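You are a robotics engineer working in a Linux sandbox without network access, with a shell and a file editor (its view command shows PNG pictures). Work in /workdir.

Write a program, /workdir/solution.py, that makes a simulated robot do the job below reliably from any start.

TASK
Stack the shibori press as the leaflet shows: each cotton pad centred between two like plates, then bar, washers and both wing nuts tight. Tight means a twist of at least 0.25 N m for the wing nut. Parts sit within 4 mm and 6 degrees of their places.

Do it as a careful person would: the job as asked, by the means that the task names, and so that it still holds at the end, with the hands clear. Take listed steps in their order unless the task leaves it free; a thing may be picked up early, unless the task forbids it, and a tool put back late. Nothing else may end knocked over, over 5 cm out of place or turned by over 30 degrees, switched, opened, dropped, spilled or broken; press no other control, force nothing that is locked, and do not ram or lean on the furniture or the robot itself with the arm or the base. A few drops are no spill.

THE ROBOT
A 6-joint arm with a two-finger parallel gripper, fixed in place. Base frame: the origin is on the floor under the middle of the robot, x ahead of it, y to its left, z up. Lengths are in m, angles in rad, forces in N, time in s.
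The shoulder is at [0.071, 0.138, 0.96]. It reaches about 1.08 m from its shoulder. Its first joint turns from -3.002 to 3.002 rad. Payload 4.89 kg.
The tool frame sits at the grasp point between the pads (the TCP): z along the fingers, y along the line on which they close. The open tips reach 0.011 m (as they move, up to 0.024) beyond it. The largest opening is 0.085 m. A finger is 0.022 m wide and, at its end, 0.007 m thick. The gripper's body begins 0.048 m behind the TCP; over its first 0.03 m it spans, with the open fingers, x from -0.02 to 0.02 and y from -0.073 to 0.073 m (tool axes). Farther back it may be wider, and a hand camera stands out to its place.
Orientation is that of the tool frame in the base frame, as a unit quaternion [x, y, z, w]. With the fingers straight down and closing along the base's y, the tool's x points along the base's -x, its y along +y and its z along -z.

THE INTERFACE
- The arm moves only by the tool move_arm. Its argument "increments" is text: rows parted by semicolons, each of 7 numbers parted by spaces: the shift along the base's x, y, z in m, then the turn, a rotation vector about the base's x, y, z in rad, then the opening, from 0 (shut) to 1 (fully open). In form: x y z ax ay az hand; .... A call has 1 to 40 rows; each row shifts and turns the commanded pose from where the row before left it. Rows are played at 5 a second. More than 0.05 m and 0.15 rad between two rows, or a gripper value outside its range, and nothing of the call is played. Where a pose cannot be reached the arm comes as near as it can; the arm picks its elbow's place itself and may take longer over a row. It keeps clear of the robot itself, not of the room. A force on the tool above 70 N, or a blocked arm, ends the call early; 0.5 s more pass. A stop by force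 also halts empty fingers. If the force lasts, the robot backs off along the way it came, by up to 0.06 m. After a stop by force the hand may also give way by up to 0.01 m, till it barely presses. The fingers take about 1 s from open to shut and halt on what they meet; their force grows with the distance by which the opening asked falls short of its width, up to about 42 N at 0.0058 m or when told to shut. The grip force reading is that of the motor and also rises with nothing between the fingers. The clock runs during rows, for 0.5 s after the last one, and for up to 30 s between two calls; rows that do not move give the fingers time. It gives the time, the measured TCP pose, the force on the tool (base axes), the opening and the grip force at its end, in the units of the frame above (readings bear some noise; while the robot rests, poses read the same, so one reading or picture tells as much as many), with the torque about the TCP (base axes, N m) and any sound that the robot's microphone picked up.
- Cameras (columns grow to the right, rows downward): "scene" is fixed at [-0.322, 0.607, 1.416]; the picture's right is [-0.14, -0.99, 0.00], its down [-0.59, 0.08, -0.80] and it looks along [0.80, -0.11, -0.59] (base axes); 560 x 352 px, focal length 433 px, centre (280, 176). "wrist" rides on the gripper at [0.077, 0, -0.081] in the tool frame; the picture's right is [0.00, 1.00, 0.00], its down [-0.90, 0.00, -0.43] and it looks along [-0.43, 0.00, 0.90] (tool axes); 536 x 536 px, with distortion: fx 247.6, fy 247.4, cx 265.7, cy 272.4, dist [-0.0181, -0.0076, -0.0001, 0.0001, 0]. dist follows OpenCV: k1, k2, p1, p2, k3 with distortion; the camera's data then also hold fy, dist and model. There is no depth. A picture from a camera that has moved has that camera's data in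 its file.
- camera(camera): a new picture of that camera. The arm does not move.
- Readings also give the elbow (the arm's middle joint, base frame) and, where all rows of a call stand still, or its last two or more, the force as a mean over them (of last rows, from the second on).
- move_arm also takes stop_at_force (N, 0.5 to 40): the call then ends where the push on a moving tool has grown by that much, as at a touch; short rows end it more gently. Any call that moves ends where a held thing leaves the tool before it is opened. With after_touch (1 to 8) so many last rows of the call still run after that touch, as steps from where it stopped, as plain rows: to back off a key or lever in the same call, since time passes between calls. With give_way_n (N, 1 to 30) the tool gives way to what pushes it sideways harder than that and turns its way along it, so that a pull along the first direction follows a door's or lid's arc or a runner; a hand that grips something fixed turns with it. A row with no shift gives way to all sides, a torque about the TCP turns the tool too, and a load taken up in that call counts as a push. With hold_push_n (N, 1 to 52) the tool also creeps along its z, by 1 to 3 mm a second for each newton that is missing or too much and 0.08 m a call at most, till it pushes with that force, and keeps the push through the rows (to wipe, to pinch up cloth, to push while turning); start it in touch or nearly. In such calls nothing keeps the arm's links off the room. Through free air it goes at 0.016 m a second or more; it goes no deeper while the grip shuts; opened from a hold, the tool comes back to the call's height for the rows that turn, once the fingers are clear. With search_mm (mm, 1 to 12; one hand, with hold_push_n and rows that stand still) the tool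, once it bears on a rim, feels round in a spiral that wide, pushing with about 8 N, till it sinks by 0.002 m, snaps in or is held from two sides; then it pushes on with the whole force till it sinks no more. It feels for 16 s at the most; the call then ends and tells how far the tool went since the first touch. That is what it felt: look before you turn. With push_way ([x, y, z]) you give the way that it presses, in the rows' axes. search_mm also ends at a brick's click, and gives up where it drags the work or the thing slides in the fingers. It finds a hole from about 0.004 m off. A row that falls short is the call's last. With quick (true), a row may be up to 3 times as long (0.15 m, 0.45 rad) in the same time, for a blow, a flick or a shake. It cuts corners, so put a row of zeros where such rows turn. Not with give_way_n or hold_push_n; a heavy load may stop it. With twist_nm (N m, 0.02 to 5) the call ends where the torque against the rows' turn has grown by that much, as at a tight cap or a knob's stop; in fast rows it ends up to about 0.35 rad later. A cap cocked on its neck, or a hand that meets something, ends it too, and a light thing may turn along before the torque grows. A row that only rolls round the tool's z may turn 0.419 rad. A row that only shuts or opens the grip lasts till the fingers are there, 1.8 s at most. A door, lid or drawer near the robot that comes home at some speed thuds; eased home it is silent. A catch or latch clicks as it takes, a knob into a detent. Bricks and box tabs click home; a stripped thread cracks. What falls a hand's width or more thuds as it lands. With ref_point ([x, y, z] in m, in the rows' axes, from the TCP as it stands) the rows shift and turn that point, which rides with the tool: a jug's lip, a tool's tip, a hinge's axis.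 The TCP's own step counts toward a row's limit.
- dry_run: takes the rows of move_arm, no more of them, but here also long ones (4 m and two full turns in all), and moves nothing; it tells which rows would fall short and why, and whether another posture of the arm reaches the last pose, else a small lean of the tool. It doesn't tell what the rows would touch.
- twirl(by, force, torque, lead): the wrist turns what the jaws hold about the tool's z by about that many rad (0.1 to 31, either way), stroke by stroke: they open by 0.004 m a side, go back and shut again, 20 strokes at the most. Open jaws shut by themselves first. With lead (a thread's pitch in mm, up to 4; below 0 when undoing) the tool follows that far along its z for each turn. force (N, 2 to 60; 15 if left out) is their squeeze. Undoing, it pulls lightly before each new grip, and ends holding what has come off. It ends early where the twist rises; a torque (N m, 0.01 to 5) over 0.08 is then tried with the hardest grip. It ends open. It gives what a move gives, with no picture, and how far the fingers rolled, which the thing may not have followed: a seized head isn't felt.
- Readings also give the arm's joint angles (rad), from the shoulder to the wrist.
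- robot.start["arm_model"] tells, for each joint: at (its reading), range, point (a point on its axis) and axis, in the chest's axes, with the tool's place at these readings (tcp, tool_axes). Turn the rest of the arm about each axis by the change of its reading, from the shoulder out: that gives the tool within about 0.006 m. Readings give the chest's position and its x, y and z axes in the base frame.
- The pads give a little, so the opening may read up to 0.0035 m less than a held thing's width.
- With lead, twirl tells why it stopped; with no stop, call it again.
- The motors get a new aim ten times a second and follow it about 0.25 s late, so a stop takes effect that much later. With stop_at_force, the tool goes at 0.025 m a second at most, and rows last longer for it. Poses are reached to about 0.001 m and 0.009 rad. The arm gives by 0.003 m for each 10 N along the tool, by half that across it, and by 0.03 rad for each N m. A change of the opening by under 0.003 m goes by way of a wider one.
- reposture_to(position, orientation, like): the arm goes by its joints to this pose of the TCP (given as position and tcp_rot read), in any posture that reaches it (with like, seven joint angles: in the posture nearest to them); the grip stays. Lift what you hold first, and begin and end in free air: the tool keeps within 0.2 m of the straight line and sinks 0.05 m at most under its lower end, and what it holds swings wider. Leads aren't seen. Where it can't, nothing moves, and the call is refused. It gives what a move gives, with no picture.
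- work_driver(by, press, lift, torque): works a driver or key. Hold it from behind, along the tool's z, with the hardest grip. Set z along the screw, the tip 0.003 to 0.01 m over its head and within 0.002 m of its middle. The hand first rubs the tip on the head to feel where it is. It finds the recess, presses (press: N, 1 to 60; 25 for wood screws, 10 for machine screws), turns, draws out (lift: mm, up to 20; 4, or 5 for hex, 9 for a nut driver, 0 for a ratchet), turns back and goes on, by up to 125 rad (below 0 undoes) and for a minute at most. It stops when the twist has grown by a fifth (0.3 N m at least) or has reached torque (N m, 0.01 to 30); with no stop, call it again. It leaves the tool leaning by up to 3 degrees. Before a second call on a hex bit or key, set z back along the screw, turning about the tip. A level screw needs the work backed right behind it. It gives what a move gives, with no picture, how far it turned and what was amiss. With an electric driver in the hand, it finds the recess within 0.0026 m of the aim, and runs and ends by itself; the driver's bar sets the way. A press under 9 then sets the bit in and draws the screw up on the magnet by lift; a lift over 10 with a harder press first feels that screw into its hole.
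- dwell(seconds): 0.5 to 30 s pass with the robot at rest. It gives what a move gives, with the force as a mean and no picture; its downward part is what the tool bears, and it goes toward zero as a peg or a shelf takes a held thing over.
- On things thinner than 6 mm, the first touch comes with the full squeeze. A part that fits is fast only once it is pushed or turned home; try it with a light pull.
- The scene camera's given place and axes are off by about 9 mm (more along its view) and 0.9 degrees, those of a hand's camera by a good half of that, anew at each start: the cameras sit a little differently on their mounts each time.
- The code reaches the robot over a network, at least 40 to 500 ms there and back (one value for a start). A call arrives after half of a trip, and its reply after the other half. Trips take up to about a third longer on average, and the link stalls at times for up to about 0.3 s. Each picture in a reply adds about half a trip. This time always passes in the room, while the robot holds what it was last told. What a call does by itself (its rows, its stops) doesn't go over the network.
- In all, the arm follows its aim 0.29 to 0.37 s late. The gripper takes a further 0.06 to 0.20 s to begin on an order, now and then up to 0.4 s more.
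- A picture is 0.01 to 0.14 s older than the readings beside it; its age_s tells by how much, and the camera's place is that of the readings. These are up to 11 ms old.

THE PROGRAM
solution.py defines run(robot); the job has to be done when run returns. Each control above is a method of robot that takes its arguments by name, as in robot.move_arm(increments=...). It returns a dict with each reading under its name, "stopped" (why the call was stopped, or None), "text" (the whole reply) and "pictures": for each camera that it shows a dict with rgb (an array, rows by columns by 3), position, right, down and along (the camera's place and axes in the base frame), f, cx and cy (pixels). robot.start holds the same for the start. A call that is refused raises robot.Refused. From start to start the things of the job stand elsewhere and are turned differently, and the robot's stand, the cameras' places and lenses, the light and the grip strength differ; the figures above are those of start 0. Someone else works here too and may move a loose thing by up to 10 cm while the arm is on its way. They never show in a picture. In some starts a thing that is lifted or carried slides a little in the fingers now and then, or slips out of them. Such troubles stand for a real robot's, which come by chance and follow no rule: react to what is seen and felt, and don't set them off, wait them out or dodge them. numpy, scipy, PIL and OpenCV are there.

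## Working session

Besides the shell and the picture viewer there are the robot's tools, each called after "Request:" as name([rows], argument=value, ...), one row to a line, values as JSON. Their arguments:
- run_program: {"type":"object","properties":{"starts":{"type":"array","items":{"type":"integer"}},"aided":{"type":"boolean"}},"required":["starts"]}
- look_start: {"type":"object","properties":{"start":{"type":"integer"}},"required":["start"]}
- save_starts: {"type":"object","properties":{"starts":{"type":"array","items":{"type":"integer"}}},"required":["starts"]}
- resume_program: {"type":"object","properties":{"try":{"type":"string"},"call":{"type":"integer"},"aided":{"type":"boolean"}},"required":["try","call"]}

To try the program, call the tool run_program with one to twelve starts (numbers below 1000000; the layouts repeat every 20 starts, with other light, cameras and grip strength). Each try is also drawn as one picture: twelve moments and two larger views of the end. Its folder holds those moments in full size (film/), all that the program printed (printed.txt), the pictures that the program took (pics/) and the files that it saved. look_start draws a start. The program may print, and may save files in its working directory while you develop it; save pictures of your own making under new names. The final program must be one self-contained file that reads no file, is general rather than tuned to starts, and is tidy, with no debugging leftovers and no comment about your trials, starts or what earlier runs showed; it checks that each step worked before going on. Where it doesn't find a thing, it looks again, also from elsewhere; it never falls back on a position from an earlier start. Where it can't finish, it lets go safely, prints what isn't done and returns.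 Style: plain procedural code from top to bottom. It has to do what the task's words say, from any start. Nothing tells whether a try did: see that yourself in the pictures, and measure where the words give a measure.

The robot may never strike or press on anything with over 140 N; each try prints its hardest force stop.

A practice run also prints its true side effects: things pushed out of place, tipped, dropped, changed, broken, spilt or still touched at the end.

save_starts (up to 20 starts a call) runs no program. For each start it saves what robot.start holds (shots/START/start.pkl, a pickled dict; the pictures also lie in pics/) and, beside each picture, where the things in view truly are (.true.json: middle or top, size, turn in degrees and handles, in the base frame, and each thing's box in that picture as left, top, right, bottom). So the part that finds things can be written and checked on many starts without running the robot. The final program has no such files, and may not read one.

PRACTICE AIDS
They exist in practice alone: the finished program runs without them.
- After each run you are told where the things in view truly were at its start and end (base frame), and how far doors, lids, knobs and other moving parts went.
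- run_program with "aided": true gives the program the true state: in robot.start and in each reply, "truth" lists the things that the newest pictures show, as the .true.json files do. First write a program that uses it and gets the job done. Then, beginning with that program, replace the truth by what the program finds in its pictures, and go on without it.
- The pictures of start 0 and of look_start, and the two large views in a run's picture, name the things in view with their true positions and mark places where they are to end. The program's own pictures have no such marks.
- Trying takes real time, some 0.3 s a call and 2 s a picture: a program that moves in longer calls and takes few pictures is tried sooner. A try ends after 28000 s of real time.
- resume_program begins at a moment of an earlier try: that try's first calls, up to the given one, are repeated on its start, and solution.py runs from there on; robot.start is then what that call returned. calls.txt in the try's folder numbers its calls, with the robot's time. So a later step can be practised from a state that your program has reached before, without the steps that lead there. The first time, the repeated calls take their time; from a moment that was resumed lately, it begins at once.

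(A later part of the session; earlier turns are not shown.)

```bash
cd /workdir; grep -l twirl runs/*/calls.txt; grep -h twirl runs/*/calls.txt | cut -c1-250 | head -20; for d in runs/00[3-9]* runs/010*; do echo $d $(wc -l < $d/printed.txt); done; cat dev/exp.py | head -60
```

```text
runs/009_start3/calls.txt
374 625.1 s twirl
376 692.6 s twirl
378 777.1 s twirl
runs/003_start3 43
runs/004_start3 44
runs/005_start3 82
runs/006_start3 34
runs/007_start3 52
runs/008_start3 106
runs/009_start3 53
runs/010_start3 84

np.set_printoptions(suppress=True, linewidth=220, precision=2)
def run(robot):
    vars(arm).update(robot=robot, gap=0.05, held=None, wobble=np.zeros(3))
    vars(room).update(mount=np.zeros(6), grey=None, press=None, level=0.749, stack=[], loose=[])
    note(robot.start); measure_arm(robot.start)
    p=np.array([0.569,0.413,0.96]); R=hand(bearing(p)+np.pi/2)
    travel(p,R); settle(p,R)
    def show(t): print(t,(arm.p-p)*1e3,np.degrees(rotvec(arm.R@hand(yaw_of(arm.R@DOWN)).T)),arm.reading['joint angles'],arm.reading['clock'])
    show('start')
    for k in range(3):
        roll(-np.pi); show('fwd')
        play([],rest=2); show('  rest')
        roll(np.pi); show('back')
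        play([],rest=2); show('  rest')
    for s in (-1,1):
        for k in range(6):
            roll(s*np.pi/6); show('seg')
    for s in (-1,1,-1,1):
        play([[0,0,0,0,0,s*np.pi/8]]*8); show('fast')
    for d in ([0.0005,0,0],[0.0005,0,0],[0.0005,0,0],[-0.0005,0,0],[-0.0005,0,0],[-0.0005,0,0],[0,0.0005,0],[0,0.0005,0],[0,0.0005,0],[0,-0.0005,0],[0,-0.0005,0],[0,-0.0005,0]):
        play([[*d,0,0,0]]); show(str(d))
        play([],rest=1); show('   rest')
```

```bash
cd /workdir; for d in runs/008* runs/009* runs/010*; do echo == $d; cut -c1-260 $d/printed.txt | tail -32; done
```

```text
== runs/008_start3
settled 5 [ 0.8  0.  -0.2] [-3.  1.  5.]
grip [0.1798, 0.716, 0.7811] [-0.7, 0.8, 0.7] [-0.02, 0.04, 0.0] 0.0242 30.4 471.7 None
settled 5 [-0.3  0.2  0.3] [-4.  0. -4.]
enter [0.5007, 0.6218, 0.9132] [0.0, -0.3, -0.6] [0.01, 0.01, 0.0] 0.0242 29.6 490.3 None
down [0.5017, 0.6212, 0.8956] [-1.8, -1.7, 0.6] [-0.03, 0.05, -0.04] 0.0242 29.4 492.5 None floor 0.8724999999999999
settled 1 [0.2 0.  0.3] [-3.  3. -4.]
go [0.2278 0.7654 0.7805] err [ 0.3 -0.8 -0.2] [-3.  3. -7.] None [0.8, 0.4, 0.7] 0.0381 504.8
settled 5 [-0.5  0.6  0.1] [-3.  3.  5.]
grip [0.2275, 0.7657, 0.7815] [0.7, 0.6, 0.5] [0.01, 0.02, -0.02] 0.024 29.6 513.7 None
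settled 2 [-0.2  0.2 -0.3] [-4. -2. -1.]
enter [0.5997, 0.5215, 0.9176] [0.1, -0.3, -0.6] [-0.05, 0.01, 0.0] 0.024 29.6 528.4 stopped in row 11: the force on the tool
clock: 552.4
position: [0.5986, 0.5205, 0.8815]
tcp_rot: [-0.391, 0.921, 0.004, 0.0]
contact_force: [3.7, 4.0, 6.2]
mean force: [-0.85, -0.02, 3.99]
moment: [0.14, -0.02, -0.02]
finger_gap: 0.024
grip_force: 29.8
joint angles: [0.586, 0.712, 0.0, 1.276, 1.99, 1.564, -0.216]
elbow: [0.2873, 0.1582, 1.2834]
joints allow a turn about the tool's z of: [3.142, -2.793]
the tool went since the first touch: [-0.0014, -0.0008, -0.0014]
chest position: [0.0001, -0.0, 0.9601]
chest axes: [[1.0, 0.0, 0.0], [0.0, 1.0, 0.0], [0.0, 0.0, 1.0]]
down [0.5987, 0.5205, 0.8826] [1.1, 3.9, 2.1] [0.08, -0.03, 0.02] 0.024 29.5 553.7 stopped in row 3: the force on the tool  floor 0.8591000000000001
settled 5 [-0.3  0.8 -0.8] [0. 4. 0.]
go [0.302  0.8138 0.7754] err [-1.  -2.   0.9] [ 0.  4. -5.] None [0.8, -0.9, -0.3] 0.053 571.3
settled 2 [-0.1 -0.2 -0.3] [0. 4. 0.]
grip [0.2982, 0.8141, 0.7761] [-4.9, 6.7, 0.7] [0.14, 0.06, -0.12] 0.0387 29.8 576.6 None
settled 3 [0.3 0.1 0.1] [-7.  6. -1.]
dz 0.027100000000000013
== runs/009_start3
clock: 692.6
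position: [0.5003, 0.62, 0.9076]
tcp_rot: [0.792, 0.611, 0.0, -0.002]
contact_force: [0.2, -0.3, -0.3]
mean force: [0.12, -0.14, -0.24]
moment: [-0.02, 0.0, -0.03]
finger_gap: 0.0573
grip_force: 0.1
joint angles: [0.775, 0.716, 0.0, 1.196, 1.911, 1.566, 2.602]
elbow: [0.2501, 0.2021, 1.2775]
chest position: [0.0001, -0.0, 0.9601]
chest axes: [[1.0, 0.0, 0.0], [0.0, 1.0, 0.0], [0.0, 0.0, 1.0]]
fingers rolled: 18.326
strokes: 7
[{'name': 'wing nut', 'centre': [0.5, 0.621, 0.89], 'size': [0.039, 0.016, 0.02], 'yaw': -14.0, 'tilt': 0, 'foot_top_z': [0.88, 0.901]}]
clock: 777.1
position: [0.5003, 0.6205, 0.9065]
tcp_rot: [-0.024, 1.0, 0.001, 0.002]
contact_force: [0.6, 0.2, 0.0]
mean force: [-0.08, -0.04, -0.08]
moment: [0.0, -0.01, 0.01]
finger_gap: 0.057
grip_force: 0.1
joint angles: [0.777, 0.716, 0.0, 1.199, 1.92, 1.571, 0.73]
elbow: [0.255, 0.2033, 1.2813]
chest position: [0.0001, -0.0, 0.9601]
chest axes: [[1.0, 0.0, 0.0], [0.0, 1.0, 0.0], [0.0, 0.0, 1.0]]
fingers rolled: 13.247
strokes: 8
stopped: the twist at the wrist rose to the torque asked for
[{'name': 'wing nut', 'centre': [0.5, 0.621, 0.888], 'size': [0.039, 0.016, 0.02], 'yaw': -21.0, 'tilt': 0, 'foot_top_z': [0.878, 0.898]}]
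{'stopped': 'the twist at the wrist rose to the torque asked for', 'clock': 777.1, 'position': [0.5003, 0.6205, 0.9065], 'tcp_rot': [-0.024, 1.0, 0.001, 0.002], 'contact_force': [0.6, 0.2, 0.0], 'mean force': [-0.08, -0.04, -0.08], 'moment': [0.0, -0.01, 0.01]
== runs/010_start3
roll 3.14 [0.5008, 0.6209, 0.9058] [-2.1, 0.0, 0.2] [0.02, 0.07, -0.19] 0.0385 29.9 697.5 stopped in row 8: the torque grew by the 2.747 None None
clock: 697.5
position: [0.5008, 0.6209, 0.9058]
tcp_rot: [0.835, 0.551, 0.001, -0.006]
contact_force: [-2.1, 0.0, 0.2]
moment: [0.02, 0.07, -0.19]
finger_gap: 0.0385
grip_force: 29.9
joint angles: [0.773, 0.717, 0.0, 1.199, 1.92, 1.56, 2.747]
elbow: [0.254, 0.2003, 1.2821]
joints allow a turn about the tool's z of: [0.175, -5.76]
chest position: [0.0001, -0.0, 0.9601]
chest axes: [[1.0, 0.0, 0.0], [0.0, 1.0, 0.0], [0.0, 0.0, 1.0]]
stopped in row 8: the torque grew by the amount asked; the commanded pose is now the measured one
[{'name': 'wing nut', 'centre': [0.501, 0.62, 0.888], 'size': [0.039, 0.016, 0.02], 'yaw': 156.0, 'tilt': 0, 'foot_top_z': [0.878, 0.898]}]
roll 0.08 [0.5009, 0.6209, 0.9058] [-1.6, -2.9, 0.2] [-0.03, 0.0, 0.22] 0.0385 30.4 699.5 None 2.813 [-1.21, -3.14, 0.41] None
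roll 0.08 [0.5009, 0.6209, 0.9057] [-1.1, -0.1, 0.1] [0.04, 0.07, 0.26] 0.0385 30.1 701.1 None 2.892 [0.02, -0.04, -0.03] None
roll 0.08 [0.5009, 0.621, 0.9057] [-0.5, -4.4, 0.6] [0.04, 0.13, 0.32] 0.0385 29.4 702.7 None 2.974 [-0.37, -2.93, 0.17] None
roll 0.08 [0.501, 0.621, 0.9057] [0.5, 0.2, 0.0] [-0.04, 0.01, 0.34] 0.0385 29.1 704.3 None 3.053 [0.09, -0.2, 0.04] None
roll 0.08 [0.501, 0.6209, 0.9057] [-3.5, 1.8, 0.0] [-0.04, 0.06, 0.28] 0.0385 28.9 705.9 None 3.051 [-3.92, 3.3, 0.35] None
roll 0.08 [0.501, 0.6207, 0.9056] [-6.5, 3.4, 0.5] [-0.04, -0.02, 0.34] 0.0385 29.4 707.6 None 3.054 [-6.95, 3.52, 0.15] None
roll 0.08 [0.5012, 0.6205, 0.9054] [-10.9, 7.4, -0.4] [-0.03, -0.01, 0.2] 0.0385 30.0 709.2 None 3.058 [-10.4, 6.82, 0.01] None
roll 0.08 [0.5012, 0.6204, 0.9053] [-11.1, 10.7, 0.6] [0.06, 0.1, 0.17] 0.0385 29.8 710.9 None 3.058 [-11.29, 10.2, -0.04] None
roll 0.08 [0.5039, 0.6177, 0.9052] [-9.3, 7.4, 0.4] [0.15, 0.12, 0.05] 0.0385 30.1 712.5 None 3.054 [-9.45, 8.32, 0.19] None
roll 0.08 [0.5039, 0.6176, 0.9052] [-9.9, 13.2, -0.2] [0.15, 0.1, 0.12] 0.0385 29.7 714.2 None 3.054 [-9.88, 13.37, -0.28] None
roll 0.08 [0.5073, 0.6139, 0.9052] [-7.5, 8.3, 0.0] [0.08, 0.14, 0.15] 0.0385 29.9 715.8 None 3.056 [-7.95, 8.21, 0.09] None
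roll 0.08 [0.5074, 0.6138, 0.9051] [-9.1, 10.9, -0.5] [-0.03, -0.03, 0.17] 0.0385 30.1 717.4 None 3.056 [-9.09, 11.16, 0.16] None
roll 0.08 [0.5097, 0.6114, 0.9048] [-7.9, 7.6, 0.4] [0.08, 0.07, 0.25] 0.0385 30.0 719.0 None 3.056 [-8.59, 8.67, 0.08] None
roll 0.08 [0.5097, 0.6114, 0.9047] [-8.6, 9.9, 0.2] [0.08, 0.08, 0.26] 0.0385 29.9 720.6 None 3.056 [-8.87, 10.28, -0.01] None
[{'name': 'wing nut', 'centre': [0.509, 0.612, 0.888], 'size': [0.039, 0.016, 0.02], 'yaw': 139.0, 'tilt': 0, 'foot_top_z': [0.878, 0.898]}]
roll 0.00 [0.5114, 0.6103, 0.9051] [-0.4, -0.3, 0.6] [-0.03, -0.02, 0.0] 0.0494 0.0 723.4 None 3.054 [-0.11, -0.04, 0.06] None
[{'name': 'wing nut', 'centre': [0.509, 0.612, 0.888], 'size': [0.039, 0.016, 0.02], 'yaw': 139.0, 'tilt': 0, 'foot_top_z': [0.878, 0.898]}]
```

```bash
cd /workdir; cut -c1-900 runs/009_start3/printed.txt | head -24; tail -8 runs/009_start3/calls.txt; head -30 runs/010_start3/printed.txt | cut -c1-250
```

```text
dict_keys(['stopped', 'text', 'clock', 'position', 'tcp_rot', 'contact_force', 'moment', 'finger_gap', 'grip_force', 'joint angles', 'elbow', 'chest position', 'chest axes', 'taken', 'truth', 'pictures', 'arm_model'])
[{'name': 'wing nut', 'centre': [0.501, 0.621, 0.912], 'size': [0.039, 0.016, 0.02], 'yaw': -45.0, 'tilt': 1, 'foot_top_z': [0.902, 0.923]}]
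enter [0.5004, 0.6212, 0.9188] [1.0, 0.1, -0.8] [0.0, 0.02, 0.01] 0.0383 29.6 592.6 None
[{'name': 'wing nut', 'centre': [0.5, 0.621, 0.902], 'size': [0.039, 0.016, 0.02], 'yaw': -45.0, 'tilt': 1, 'foot_top_z': [0.891, 0.912]}]
push [0.5003, 0.6204, 0.9124] [-1.7, -4.1, 5.1] [-0.01, 0.03, -0.01] 0.0383 29.5 595.0 None
[{'name': 'wing nut', 'centre': [0.5, 0.621, 0.895], 'size': [0.039, 0.016, 0.02], 'yaw': -45.0, 'tilt': 0, 'foot_top_z': [0.885, 0.905]}]
clock: 625.1
position: [0.5004, 0.6205, 0.9106]
tcp_rot: [-0.384, 0.923, 0.0, -0.003]
contact_force: [-0.1, 0.2, -0.1]
mean force: [0.16, 0.13, -0.07]
moment: [0.0, -0.01, 0.03]
finger_gap: 0.0573
grip_force: 0.1
joint angles: [0.775, 0.717, 0.0, 1.183, 1.894, 1.569, -0.012]
elbow: [0.2544, 0.1991, 1.2793]
chest position: [0.0001, -0.0, 0.9601]
chest axes: [[1.0, 0.0, 0.0], [0.0, 1.0, 0.0], [0.0, 0.0, 1.0]]
fingers rolled: 6.283
strokes: 4
[{'name': 'wing nut', 'centre': [0.5, 0.621, 0.894], 'size': [0.039, 0.016, 0.02], 'yaw': -44.0, 'tilt': 0, 'foot_top_z': [0.884, 0.904]}]
clock: 692.6
position: [0.5003, 0.62, 0.9076]
tcp_rot: [0.792, 0.611, 0.0, -0.002]
372 595.0 s move_arm
373 595.2 s camera
374 625.1 s twirl
375 625.3 s camera
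376 692.6 s twirl
377 692.8 s camera
378 777.1 s twirl
379 777.3 s camera
enter [0.5005, 0.621, 0.9153] [-0.5, -1.4, 0.1] [0.01, 0.01, 0.04] 0.0383 30.4 592.9 stopped in row 16: the force on the tool
roll 3.14 [0.5012, 0.62, 0.9146] [-2.3, 1.8, -0.7] [0.03, 0.08, -0.01] 0.0383 30.2 595.3 None 3.056 None None
roll 0.00 [0.5013, 0.62, 0.9147] [-0.6, 0.5, -0.6] [-0.02, -0.01, -0.02] 0.0491 0.1 596.7 None 3.058 [-0.43, 0.13, 0.04] None
roll -3.14 [0.5016, 0.6206, 0.9145] [0.1, 0.2, -0.1] [-0.02, 0.01, -0.01] 0.0491 0.0 599.3 None -0.08 None None
roll 0.00 [0.5011, 0.6213, 0.9146] [-1.7, 2.2, 0.2] [0.05, 0.05, -0.01] 0.0382 29.6 600.7 None -0.079 [-1.11, 1.37, 0.25] None
[{'name': 'wing nut', 'centre': [0.5, 0.62, 0.895], 'size': [0.039, 0.016, 0.02], 'yaw': 139.0, 'tilt': 0, 'foot_top_z': [0.885, 0.905]}]
roll 3.14 [0.5001, 0.6197, 0.9139] [-4.0, -4.5, 0.7] [-0.09, 0.01, 0.05] 0.0382 30.4 603.5 None 3.061 None None
roll 0.00 [0.5, 0.6197, 0.9139] [0.7, 0.0, 0.7] [0.02, 0.01, 0.0] 0.0491 0.0 605.3 None 3.063 [0.0, -0.06, 0.17] None
roll -3.14 [0.5019, 0.6201, 0.9138] [0.3, 0.8, 0.3] [0.01, 0.0, 0.02] 0.0491 0.2 607.7 None -0.084 None None
roll 0.00 [0.501, 0.6211, 0.9143] [-1.9, 3.5, -0.8] [-0.01, -0.01, -0.05] 0.0384 29.2 609.7 None -0.082 [-1.53, 2.26, 0.18] None
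roll 3.14 [0.4999, 0.6197, 0.9137] [-6.9, -2.5, 2.1] [-0.06, 0.03, 0.08] 0.0384 29.5 612.1 None 3.065 None None
roll 0.00 [0.4998, 0.6198, 0.9137] [-0.4, -0.5, 0.4] [-0.01, 0.01, 0.04] 0.0492 0.0 613.9 None 3.067 [-0.32, -0.46, 0.2] None
roll -3.14 [0.5019, 0.62, 0.9133] [0.6, 1.0, 0.4] [-0.01, 0.0, 0.01] 0.0492 0.0 616.3 None -0.084 None None
roll 0.00 [0.5008, 0.621, 0.9137] [-2.2, 3.0, -0.5] [0.01, -0.03, -0.02] 0.0383 29.5 618.3 None -0.08 [-1.49, 2.32, 0.26] None
roll 3.14 [0.4999, 0.6199, 0.9132] [-4.3, -3.2, 3.6] [-0.07, 0.04, 0.03] 0.0383 30.1 620.7 None 3.07 None None
roll 0.00 [0.4999, 0.6199, 0.9132] [-0.4, 0.3, -0.5] [0.02, -0.03, 0.03] 0.0492 0.0 622.5 None 3.072 [0.13, 0.21, -0.02] None
roll -3.14 [0.5017, 0.6206, 0.9122] [0.6, 0.2, 0.3] [0.0, 0.03, -0.01] 0.0492 0.0 624.9 None -0.082 None None
roll 0.00 [0.501, 0.6209, 0.9126] [-2.1, -0.1, 0.2] [-0.02, 0.02, -0.01] 0.0382 29.9 626.4 None -0.08 [-1.62, 0.32, 0.46] None
roll 3.14 [0.5002, 0.62, 0.912] [-5.3, -3.1, 1.0] [-0.04, 0.04, 0.04] 0.0382 29.8 628.8 None 3.063 None None
roll 0.00 [0.5002, 0.62, 0.912] [0.0, -0.4, -0.1] [0.04, 0.02, -0.02] 0.0494 0.1 631.0 None 3.067 [-0.04, -0.21, 0.1] None
roll -3.14 [0.5015, 0.6204, 0.9111] [-0.2, 0.2, 0.6] [0.0, 0.0, 0.03] 0.0494 0.1 633.5 None -0.079 None None
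roll 0.00 [0.5009, 0.621, 0.9122] [-3.5, -0.1, 1.5] [-0.02, 0.03, -0.01] 0.0385 29.1 635.7 None -0.077 [-1.85, 0.56, 1.39] None
[{'name': 'wing nut', 'centre': [0.5, 0.62, 0.893], 'size': [0.039, 0.016, 0.02], 'yaw': 138.0, 'tilt': 0, 'foot_top_z': [0.883, 0.903]}]
roll 3.14 [0.5001, 0.6199, 0.9116] [-3.9, -1.6, 0.9] [-0.05, 0.03, 0.01] 0.0385 29.0 638.5 None 3.061 None None
roll 0.00 [0.5, 0.6199, 0.9116] [0.2, -0.6, 0.2] [-0.02, 0.01, 0.01] 0.049 0.0 640.4 None 3.063 [-0.15, -0.37, -0.07] None
roll -3.14 [0.5019, 0.6201, 0.9102] [-0.2, 0.0, 0.8] [-0.01, 0.01, -0.03] 0.049 0.1 642.8 None -0.082 None None
roll 0.00 [0.5008, 0.6207, 0.9105] [-2.5, 0.7, 0.9] [-0.04, -0.03, 0.01] 0.0383 30.0 644.2 None -0.079 [-1.58, 0.65, 0.28] None
roll 3.14 [0.5005, 0.6202, 0.9097] [-3.7, 1.0, -0.5] [0.02, -0.02, 0.05] 0.0383 30.5 646.7 None 3.065 None None
roll 0.00 [0.5014, 0.6199, 0.9098] [-0.1, -0.3, 0.1] [0.0, 0.01, 0.0] 0.0493 0.0 647.9 None 3.065 [-0.7, 0.47, 0.19] None
roll -3.14 [0.5019, 0.6203, 0.9102] [-0.1, -0.5, 0.0] [0.01, 0.02, -0.02] 0.0493 0.0 650.3 None -0.086 None None
```

```bash
cd /workdir; for s in 0 1 3; do echo == $s; grep -E "inspect|FAILED|NOT |MOVED|held|STOP" runs/012_start$s/printed.txt | cut -c1-170 | head -34; done
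```

```text
== 0
 124.2   held [-0.2 -0.4 21.4] rot[   0.2   -0.5 -147.4]
 157.6 inspect 0 red(599.1 611.2 771.3 y-37.4 t0.1 s0.89) (array([-0.8,  1. ,  0.5]), np.True_)
 184.8   HELD NOT SEEN [-19.6   0.   21.9] rot[ 0.  0. -0.]
 188.5   HELD NOT SEEN [-19.6   0.   21.9] rot[ 0.  0. -0.]
 192.1   HELD NOT SEEN [-19.6   0.   21.9] rot[ 0.  0. -0.]
 195.8   HELD NOT SEEN [-19.6   0.   21.9] rot[ 0.  0. -0.]
 195.8 PLACE FAILED 1 p[583.4 622.1 941.1] F[-0.8  0.2 -0.2] M[0.02, -0.01, 0.0] gap55.9  z-goal 140.3
 219.8 inspect 1 pad(545.6 651.6 775.1 y52.3 t1.4 s0.66) (array([-67.9,   0.3,  -3.6]), np.False_)
 231.0 PICK FAILED pad(541.1 644.4 783.2 y53.5 t8.1 s0.34) p[534.  636.3 827.4] F[ 0.5  0.  -0.7] M[0.04, -0.02, 0.01] gap70.4  none
 311.2   HELD NOT SEEN [-19.6   0.   21.6] rot[ 0.  0. -0.]
 314.8   HELD NOT SEEN [-19.6   0.   21.6] rot[ 0.  0. -0.]
 318.5   HELD NOT SEEN [-19.6   0.   21.6] rot[ 0.  0. -0.]
 322.1   HELD NOT SEEN [-19.6   0.   21.6] rot[ 0.  0. -0.]
 322.1 PLACE FAILED 1 p[583.4 621.4 940.7] F[ 0.5 -0.2  0.3] M[0.02, 0.0, 0.01] gap55.9  z-goal 140.3
 346.4 inspect 1 pad(545.7 651.5 775.2 y52.2 t0.9 s0.65) (array([-67.7,   0.3,  -3.6]), np.False_)
 357.5 PICK FAILED pad(540.6 644.0 783.8 y53.9 t8.5 s0.34) p[533.6 634.9 826.4] F[0.5 0.7 0.6] M[-0.01, 0.02, -0.02] gap70.2  none
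 445.3   HELD NOT SEEN [-19.9  -0.   21.6] rot[ 0.  0. -0.]
 448.9   HELD NOT SEEN [-19.9  -0.   21.6] rot[ 0.  0. -0.]
 452.6   HELD NOT SEEN [-19.9  -0.   21.6] rot[ 0.  0. -0.]
 456.3   HELD NOT SEEN [-19.9  -0.   21.6] rot[ 0.  0. -0.]
 456.3 PLACE FAILED 1 p[583.  621.6 940. ] F[ 1.1  0.3 -0.6] M[-0.02, 0.0, -0.02] gap56.1  z-goal 139.6
 480.2 inspect 1 pad(545.6 651.3 775.1 y52.3 t0.6 s0.66) (array([-67.7,   0.1,  -3.7]), np.False_)
 491.2 PICK FAILED pad(541.1 645.3 782.0 y52.3 t7.2 s0.42) p[532.8 635.7 826.3] F[ 0.  -0.9  0.5] M[0.02, 0.01, -0.02] gap70.5  none
 573.1   HELD NOT SEEN [-20.4  -0.   22.3] rot[ 0.  0. -0.]
 576.8   HELD NOT SEEN [-20.4  -0.   22.3] rot[ 0.  0. -0.]
 580.4   HELD NOT SEEN [-20.4  -0.   22.3] rot[ 0.  0. -0.]
 584.1   HELD NOT SEEN [-20.4  -0.   22.3] rot[ 0.  0. -0.]
 584.1 PLACE FAILED 1 p[582.6 623.5 941.3] F[ 0.1 -0.6  0. ] M[-0.03, 0.02, 0.03] gap56.1  z-goal 140.3
 608.3 inspect 1 pad(546.1 651.3 775.6 y52.2 t1.6 s0.66) (array([-67.3,   0.3,  -3.2]), np.False_)
 619.4 PICK FAILED pad(540.5 644.0 783.4 y54.0 t8.4 s0.35) p[533.2 634.6 826.5] F[1.  0.4 0.5] M[-0.04, 0.04, -0.02] gap70.7  none
 700.5   HELD NOT SEEN [-20.5   0.   22.4] rot[ 0.  0. -0.]
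 704.2   HELD NOT SEEN [-20.5   0.   22.4] rot[ 0.  0. -0.]
 707.9   HELD NOT SEEN [-20.5   0.   22.4] rot[ 0.  0. -0.]
 711.7   HELD NOT SEEN [-20.5   0.   22.4] rot[ 0.  0. -0.]
== 1
 125.8   held [ 0.2  0.2 22.4] rot[ -0.3  -0.1 -32.7]
 155.0 inspect 0 red(525.0 319.4 771.2 y-101.9 t0.5 s0.92) (array([ 0.7, -0.5,  0.6]), np.True_)
 181.3   held [-20.5   1.3  20.1] rot[ 2.3 -3.1  1. ]
 198.6   held [-20.7   1.2  20.7] rot[ 0.3 -2.5  0.1]
 223.5 inspect 1 pad(526.8 318.9 778.5 y-102.0 t2.3 s0.75) (array([ 0.9,  1.4, -0. ]), np.True_)
 255.6   held [-0.1 -0.1 22.1] rot[ -0.7   0.2 -33. ]
 287.1 inspect 2 red(525.4 318.1 795.1 y-101.7 t0.9 s0.90) (array([2. , 0.2, 2.5]), np.False_)
 301.6 PICK FAILED red(525.2 318.8 792.8 y-101.4 t0.0 s0.91) p[525.  319.1 843.5] F[ 0.1 -0.7 -0.3] M[0.0, -0.02, -0.03] gap62.5  none
== 3
 125.6   held [-0.  -0.  22.2] rot[   0.2    0.2 -147.1]
 162.8 inspect 0 red(549.9 571.2 770.2 y-45.2 t0.6 s0.87) (array([-0.1,  0.3,  2. ]), np.True_)
 192.1   held [-19.6  -0.2  24.2] rot[-0.2  3.3 -0.1]
 215.6 inspect 1 pad(549.6 571.2 778.7 y-45.3 t1.0 s0.50) (array([-0.2,  0.1,  2.5]), np.True_)
 242.1   held [-0.2 -0.2 22.6] rot[  0.2  -0.2 -32.7]
 273.2 inspect 2 red(549.4 571.3 794.9 y-45.2 t0.7 s0.80) (array([-0.5, -0. ,  4.7]), np.False_)
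 299.3   held [ 0.3 -0.1 21.5] rot[ -0.2  -0.6 -33.1]
 330.8 inspect 2 red(549.9 571.3 793.0 y-44.7 t0.9 s0.82) (array([-0.2,  0.4,  2.8]), np.True_)
 370.0   held [ 0.5 -0.1 22. ] rot[   0.1   -0.4 -177. ]
 400.0 inspect 3 yellow(550.7 570.2 800.4 y-45.2 t1.0 s0.78) (array([1.2, 0.1, 2.1]), np.True_)
 429.1   HELD NOT SEEN [ 0.  -0.  22.3] rot[ 0.  0. -0.]
 433.0   HELD NOT SEEN [ 0.  -0.  22.3] rot[ 0.  0. -0.]
 436.8   HELD NOT SEEN [ 0.  -0.  22.3] rot[ 0.  0. -0.]
 440.6   HELD NOT SEEN [ 0.  -0.  22.3] rot[ 0.  0. -0.]
 440.6 PLACE FAILED 4 p[549.9 570.3 938. ] F[ 0.8 -0.1 -1.1] M[-0.03, 0.01, 0.01] gap56.1  z-goal 109.5
 464.9 inspect 4 None None
 543.9   HELD NOT SEEN [ 0.1 -0.  22.4] rot[ 0.  0. -0.]
 547.6   HELD NOT SEEN [ 0.1 -0.  22.4] rot[ 0.  0. -0.]
 551.5   HELD NOT SEEN [ 0.1 -0.  22.4] rot[ 0.  0. -0.]
 555.3   HELD NOT SEEN [ 0.1 -0.  22.4] rot[ 0.  0. -0.]
 555.3 PLACE FAILED 4 p[550.  571.2 938.8] F[-0.2  0.1  0.3] M[0.04, -0.02, -0.06] gap55.9  z-goal 110.2
 579.6 inspect 4 None None
 663.7   HELD NOT SEEN [-0.1 -0.  22.1] rot[ 0.  0. -0.]
 667.5   HELD NOT SEEN [-0.1 -0.  22.1] rot[ 0.  0. -0.]
 671.4   HELD NOT SEEN [-0.1 -0.  22.1] rot[ 0.  0. -0.]
 675.2   HELD NOT SEEN [-0.1 -0.  22.1] rot[ 0.  0. -0.]
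 675.2 PLACE FAILED 4 p[550.4 570.4 938.4] F[ 0.9 -0.1  0.4] M[0.01, 0.02, 0.0] gap55.8  z-goal 110.1
 700.1 inspect 4 None None
 781.5   HELD NOT SEEN [ 0.7 -0.  22. ] rot[0. 0. 0.]
 785.4   HELD NOT SEEN [ 0.7 -0.  22. ] rot[0. 0. 0.]
 789.2   HELD NOT SEEN [ 0.7 -0.  22. ] rot[0. 0. 0.]
 793.1   HELD NOT SEEN [ 0.7 -0.  22. ] rot[0. 0. 0.]
 793.1 PLACE FAILED 4 p[550.9 569.9 938.7] F[-0.9  0.5  0. ] M[0.01, 0.01, 0.01] gap56.3  z-goal 110.5
 818.0 inspect 4 None None
```

```bash
cd /workdir; for s in 0 1 3 14; do echo == $s; grep -E "mount|PRESS|STOCK" runs/012_start$s/printed.txt | cut -c1-700 | head -4; grep -E "place " runs/012_start$s/printed.txt | awk '{print $2,$3,$NF}' | tr '\n' ';'; echo; done; cat dev/util.py | head -60
```

```text
== 0
  43.4 mount [ 1.5  2.7  6.1 -8.7 -2.7 -8.5] bench [514.5 535.2 748.6]
  70.0 PRESS base(599.1 609.9 748.8 y-37.7 t0.0 s0.64)
  70.0 STOCK bar(447.2 468.0 748.9 y-45.0 t0.5 s0.79) yellow(744.3 453.9 757.7 y-45.0 t0.5 s0.86) yellow(433.1 765.0 757.9 y-45.0 t0.7 s0.86) green(670.1 379.8 757.5 y-45.0 t0.6 s0.80) red(359.0 690.8 757.6 y-45.1 t0.1 s0.84) red(595.8 305.5 757.4 y-45.1 t0.2 s0.85) green(284.8 616.6 757.7 y-45.0 t0.3 s0.82) pad(864.1 381.5 749.1 y44.1 t0.7 s0.74) nut(295.2 817.8 748.6 y51.6 t1.5 s0.61) nut(331.0 867.9 748.5 y-46.6 t1.7 s0.59) pad(779.4 279.6 748.8 y44.8 t0.7 s0.77) washer(228.2 765.1 758.4 y-49.0 t0.8 s0.74) pad(696.3 196.6 748.9 y45.2 t0.6 s0.76) washer(178.3 715.8 757.9 y-38.6 t1.1 s0.71)
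 254.2 STOCK pad(865.5 381.6 749.2 y44.3 t0.9 s0.82) bar(447.4 468.0 748.8 y-45.0 t0.4 s0.83) yellow(744.4 453.9 757.8 y-45.0 t0.3 s0.87) yellow(433.2 765.1 757.9 y-45.0 t0.7 s0.86) green(670.1 379.7 757.6 y-45.0 t0.3 s0.83) red(595.8 305.6 757.6 y-45.1 t0.1 s0.86) green(284.8 616.7 757.1 y-45.1 t0.2 s0.82) nut(294.4 817.7 749.8 y51.1 t3.4 s0.67) nut(330.8 867.4 749.6 y-46.4 t1.8 s0.63) pad(779.6 279.9 749.2 y44.9 t0.6 s0.78) washer(228.0 765.3 757.6 y-47.3 t1.4 s0.93) pad(696.8 196.2 747.2 y45.4 t2.9 s0.89) washer(179.8 715.4 764.6 y-42.5 t0.4 s0.90)
place 0 0.9;
== 1
  41.9 mount [ 1.9 -1.1  5.4  4.5 -0.3 10.6] bench [478.5 288.4 748.6]
  71.2 PRESS base(525.6 320.1 748.5 y-101.6 t0.0 s0.64)
  71.2 STOCK bar(411.2 221.2 748.9 y-45.1 t0.5 s0.81) yellow(708.4 207.2 757.5 y-45.0 t0.9 s0.85) green(634.1 132.9 757.3 y-45.0 t0.2 s0.82) yellow(397.2 518.2 757.9 y-45.1 t0.7 s0.87) red(323.1 444.0 757.7 y-45.0 t0.3 s0.85) red(559.8 58.6 757.1 y-45.1 t0.1 s0.85) green(248.8 369.8 757.8 y-45.0 t0.4 s0.84) pad(743.4 32.8 748.8 y44.9 t0.7 s0.82) pad(827.2 116.9 748.9 y45.0 t0.7 s0.77) nut(245.5 571.0 749.3 y-45.6 t1.8 s0.67) nut(294.9 620.4 749.4 y-46.5 t1.4 s0.63) washer(192.4 518.1 758.8 y-37.1 t0.8 s0.75) pad(660.3 -50.3 748.8 y45.1 t0.8 s0.78) washer(142.5 468.8 758.2 y-53.7 t0.8 s0.77)
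 324.4 STOCK bar(411.3 221.3 748.9 y-44.9 t0.3 s0.84) yellow(708.2 207.2 757.6 y-45.0 t0.6 s0.85) green(633.8 133.0 757.3 y-45.0 t0.3 s0.83) yellow(397.1 518.2 757.6 y-45.0 t0.6 s0.86) green(248.6 369.8 757.3 y-45.0 t0.2 s0.83) pad(826.7 116.3 748.8 y45.0 t0.8 s0.83) nut(245.1 571.0 749.0 y-45.2 t0.8 s0.68) nut(294.7 620.4 749.6 y-45.9 t1.3 s0.66) washer(191.8 518.3 757.6 y-51.6 t1.5 s0.92) pad(660.8 -50.3 747.9 y45.6 t3.1 s0.87) washer(143.7 468.2 764.7 y-43.8 t0.1 s0.90)
place 0 0.4;place 1 3.0;place 2 1.0;
== 3
  44.4 mount [-4.   2.9  0.3 -3.9  2.8 -7.4] bench [514.5 535.6 748.3]
  71.2 PRESS base(549.8 570.9 746.2 y-45.1 t0.0 s0.63)
  71.2 STOCK bar(447.4 468.4 748.8 y-45.0 t0.3 s0.77) red(359.1 691.2 757.0 y-45.1 t0.3 s0.82) green(670.0 380.0 757.7 y-45.0 t0.2 s0.79) yellow(433.4 765.5 757.3 y-45.0 t0.8 s0.84) yellow(744.2 454.0 757.9 y-45.0 t0.4 s0.84) green(284.7 616.9 757.0 y-45.0 t0.1 s0.82) red(595.8 305.8 757.2 y-45.1 t0.3 s0.84) nut(300.5 812.6 748.5 y-41.6 t1.2 s0.60) nut(322.7 851.6 748.4 y72.6 t0.3 s0.55) pad(779.3 280.2 748.7 y44.9 t0.5 s0.74) pad(862.6 363.8 749.5 y45.0 t0.4 s0.70) washer(228.2 765.5 758.0 y-44.0 t0.5 s0.73) washer(178.8 716.1 758.4 y-46.5 t0.4 s0.70) pad(696.1 197.1 748.7 y45.2 t0.8 s0.70)
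 485.8 STOCK pad(859.6 364.5 749.4 y44.7 t0.7 s0.79) bar(447.3 468.3 748.6 y-45.0 t0.9 s0.78) green(670.0 380.2 757.6 y-45.0 t0.3 s0.80) yellow(744.2 454.2 758.0 y-45.1 t0.5 s0.84) green(284.9 617.1 757.4 y-45.0 t0.4 s0.78) nut(300.9 812.3 748.9 y-42.7 t1.5 s0.63) nut(322.4 850.3 750.1 y72.0 t2.1 s0.60) washer(228.1 765.3 757.8 y-55.2 t0.7 s0.91) washer(178.6 715.9 757.9 y-37.0 t2.6 s0.86) pad(696.7 197.0 747.4 y45.6 t3.2 s0.87)
place 0 2.8;place 1 2.7;place 2 2.6;place 2 2.9;place 3 3.2;
== 14
  45.2 mount [ 1.3  4.1 -5.8 -6.6  3.9 -2.5] bench [443.1 323.1 748.4]
  76.7 PRESS base(521.2 361.9 748.4 y-133.2 t0.0 s0.67)
  76.7 STOCK bar(365.0 266.1 748.9 y-22.3 t0.4 s0.84) yellow(672.7 241.6 757.5 y-45.0 t0.0 s0.89) green(598.6 167.6 757.6 y-45.1 t0.2 s0.81) yellow(361.9 552.8 757.3 y-45.0 t0.2 s0.90) red(287.7 478.6 757.3 y-45.0 t0.3 s0.84) red(524.4 93.5 757.6 y-45.1 t0.4 s0.86) green(213.4 404.4 757.3 y-45.0 t0.2 s0.83) pad(791.2 151.3 749.0 y44.8 t0.8 s0.76) pad(708.0 67.7 748.3 y44.3 t1.1 s0.76) pad(624.5 -15.5 748.6 y45.1 t0.4 s0.74) nut(275.5 667.1 748.7 y49.6 t1.2 s0.58) nut(210.1 605.9 748.8 y-45.9 t1.7 s0.64) washer(157.0 552.9 758.2 y-49.7 t1.1 s0.77) washer(107.2 503.6 757.8 y-43.6 t0.9 s0.75)
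 645.4 STOCK bar(406.4 209.3 748.3 y-23.1 t0.7 s0.84) nut(275.2 666.9 749.2 y48.7 t0.8 s0.61) nut(210.2 605.8 749.2 y-45.5 t2.0 s0.66) washer(156.9 553.1 757.9 y-51.2 t0.3 s0.96) washer(107.7 503.7 760.4 y-43.5 t0.4 s0.94)
place 0 0.5;place 1 0.7;place 2 0.2;place 3 -0.2;place 4 1.4;place 5 -0.0;place 6 0.3;place 7 0.6;place 8 -0.3;place 9 0.0;place 10 -1.2;place 11 1.1;place 12 6.4;place 12 10.3;place 12 9.7;place 12 9.5;place 12 9.8;place 12 9.4;place 12 9.2;place 12 9.0;place 12 9.2;
import pickle, numpy as np, cv2
from core import *
np.set_printoptions(suppress=True,linewidth=220,precision=2)
NAME={'red diamond plate':'red','yellow round plate':'yellow','green square plate':'green','clamp bar':'bar','pleated cotton pad':'pad','steel washer':'washer','wing nut':'nut','press base':'base'}
S=[0,1,2,5,7,10,12,13,14,19]
def truth_items(tr):
    return [thing(NAME[t['name']],[*t['centre'][:2],t['foot_top_z'][0]],turn(np.radians(t['yaw'])*UP)) for t in tr if t['name'] in NAME]
def load(s):
    d=pickle.load(open(f'/workdir/runs/011_start{s}/set.pkl','rb'))
    views=[dict(make_view(v['pic'],v['p'],v['R'],v['gap']),tag=v['tag'],truth=v['truth'],gap=v['gap']) for v in d['views']]
    return d,views,truth_items(d['truth'])
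def draw(view,items,others=(),z=2,box=None,hand=False,pad=15):
    im=cv2.resize(view['rgb'],None,fx=z,fy=z,interpolation=cv2.INTER_CUBIC)
    allu=[]
    for it in items:
        idx,P,T,cr=visible_edges(view,it,others)
        if len(P)==0: continue
        G,o,w=edge_offsets(view,P,T,2)
        for u,oo,ww in zip(pixels(view,P),o,w):
            u=(u+0.5)*z-0.5; allu.append(u)
            cv2.circle(im,(int(u[0]*16),int(u[1]*16)),12,(0,255,255) if ww>0.3 and abs(oo)<0.7 else (255,0,255),-1,cv2.LINE_AA,4)
    if hand:
        for s in hand_solids(view['gap']):
            u=pixels(view,view['p']+s@view['R'].T)*z
            cv2.polylines(im,[cv2.convexHull(u.astype(np.int32))],True,(0,255,0))
    if box and allu:
        c=(np.min(allu,0)+np.max(allu,0))/2
        im=cv2.getRectSubPix(im,box,tuple(float(x) for x in np.round(c)+0.5))
    elif box: im=np.zeros((box[1],box[0],3),np.uint8)
    return im[::-1,::-1]
def sheet(ims,cols,name='/workdir/dev/a.png'):
    ims=list(ims)
    while len(ims)%cols: ims.append(np.zeros_like(ims[0]))
    cv2.imwrite(name,np.vstack([np.hstack(ims[i:i+cols]) for i in range(0,len(ims),cols)])[...,::-1])
def err(a,b,period=np.pi): return np.r_[(a['p']-b['p'])*1e3,np.degrees(wrap(yaw_of(a['R'])-yaw_of(b['R']),period))]
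def prep(s,M):
    d,views,T=load(s); W['mount']=M[s].copy()
    C=np.mean([t['p'] for t in T if t['kind'] in('red','yellow','green')],0); C[2]=0.749
    X,Y=np.meshgrid(np.linspace(-0.36,0.36,60),np.linspace(-0.13,0.13,25))
    B=C+X[...,None]*heading(-np.pi/4)+Y[...,None]*heading(np.pi/4)
    for i,v in enumerate(views):
        uv,ok=in_sight(v,B); c=np.median(sample(v,uv)[ok],0); v['level']=c[1]
        if i==0: W['grey']=np.log(c+10)
    return d,views,T,C
```

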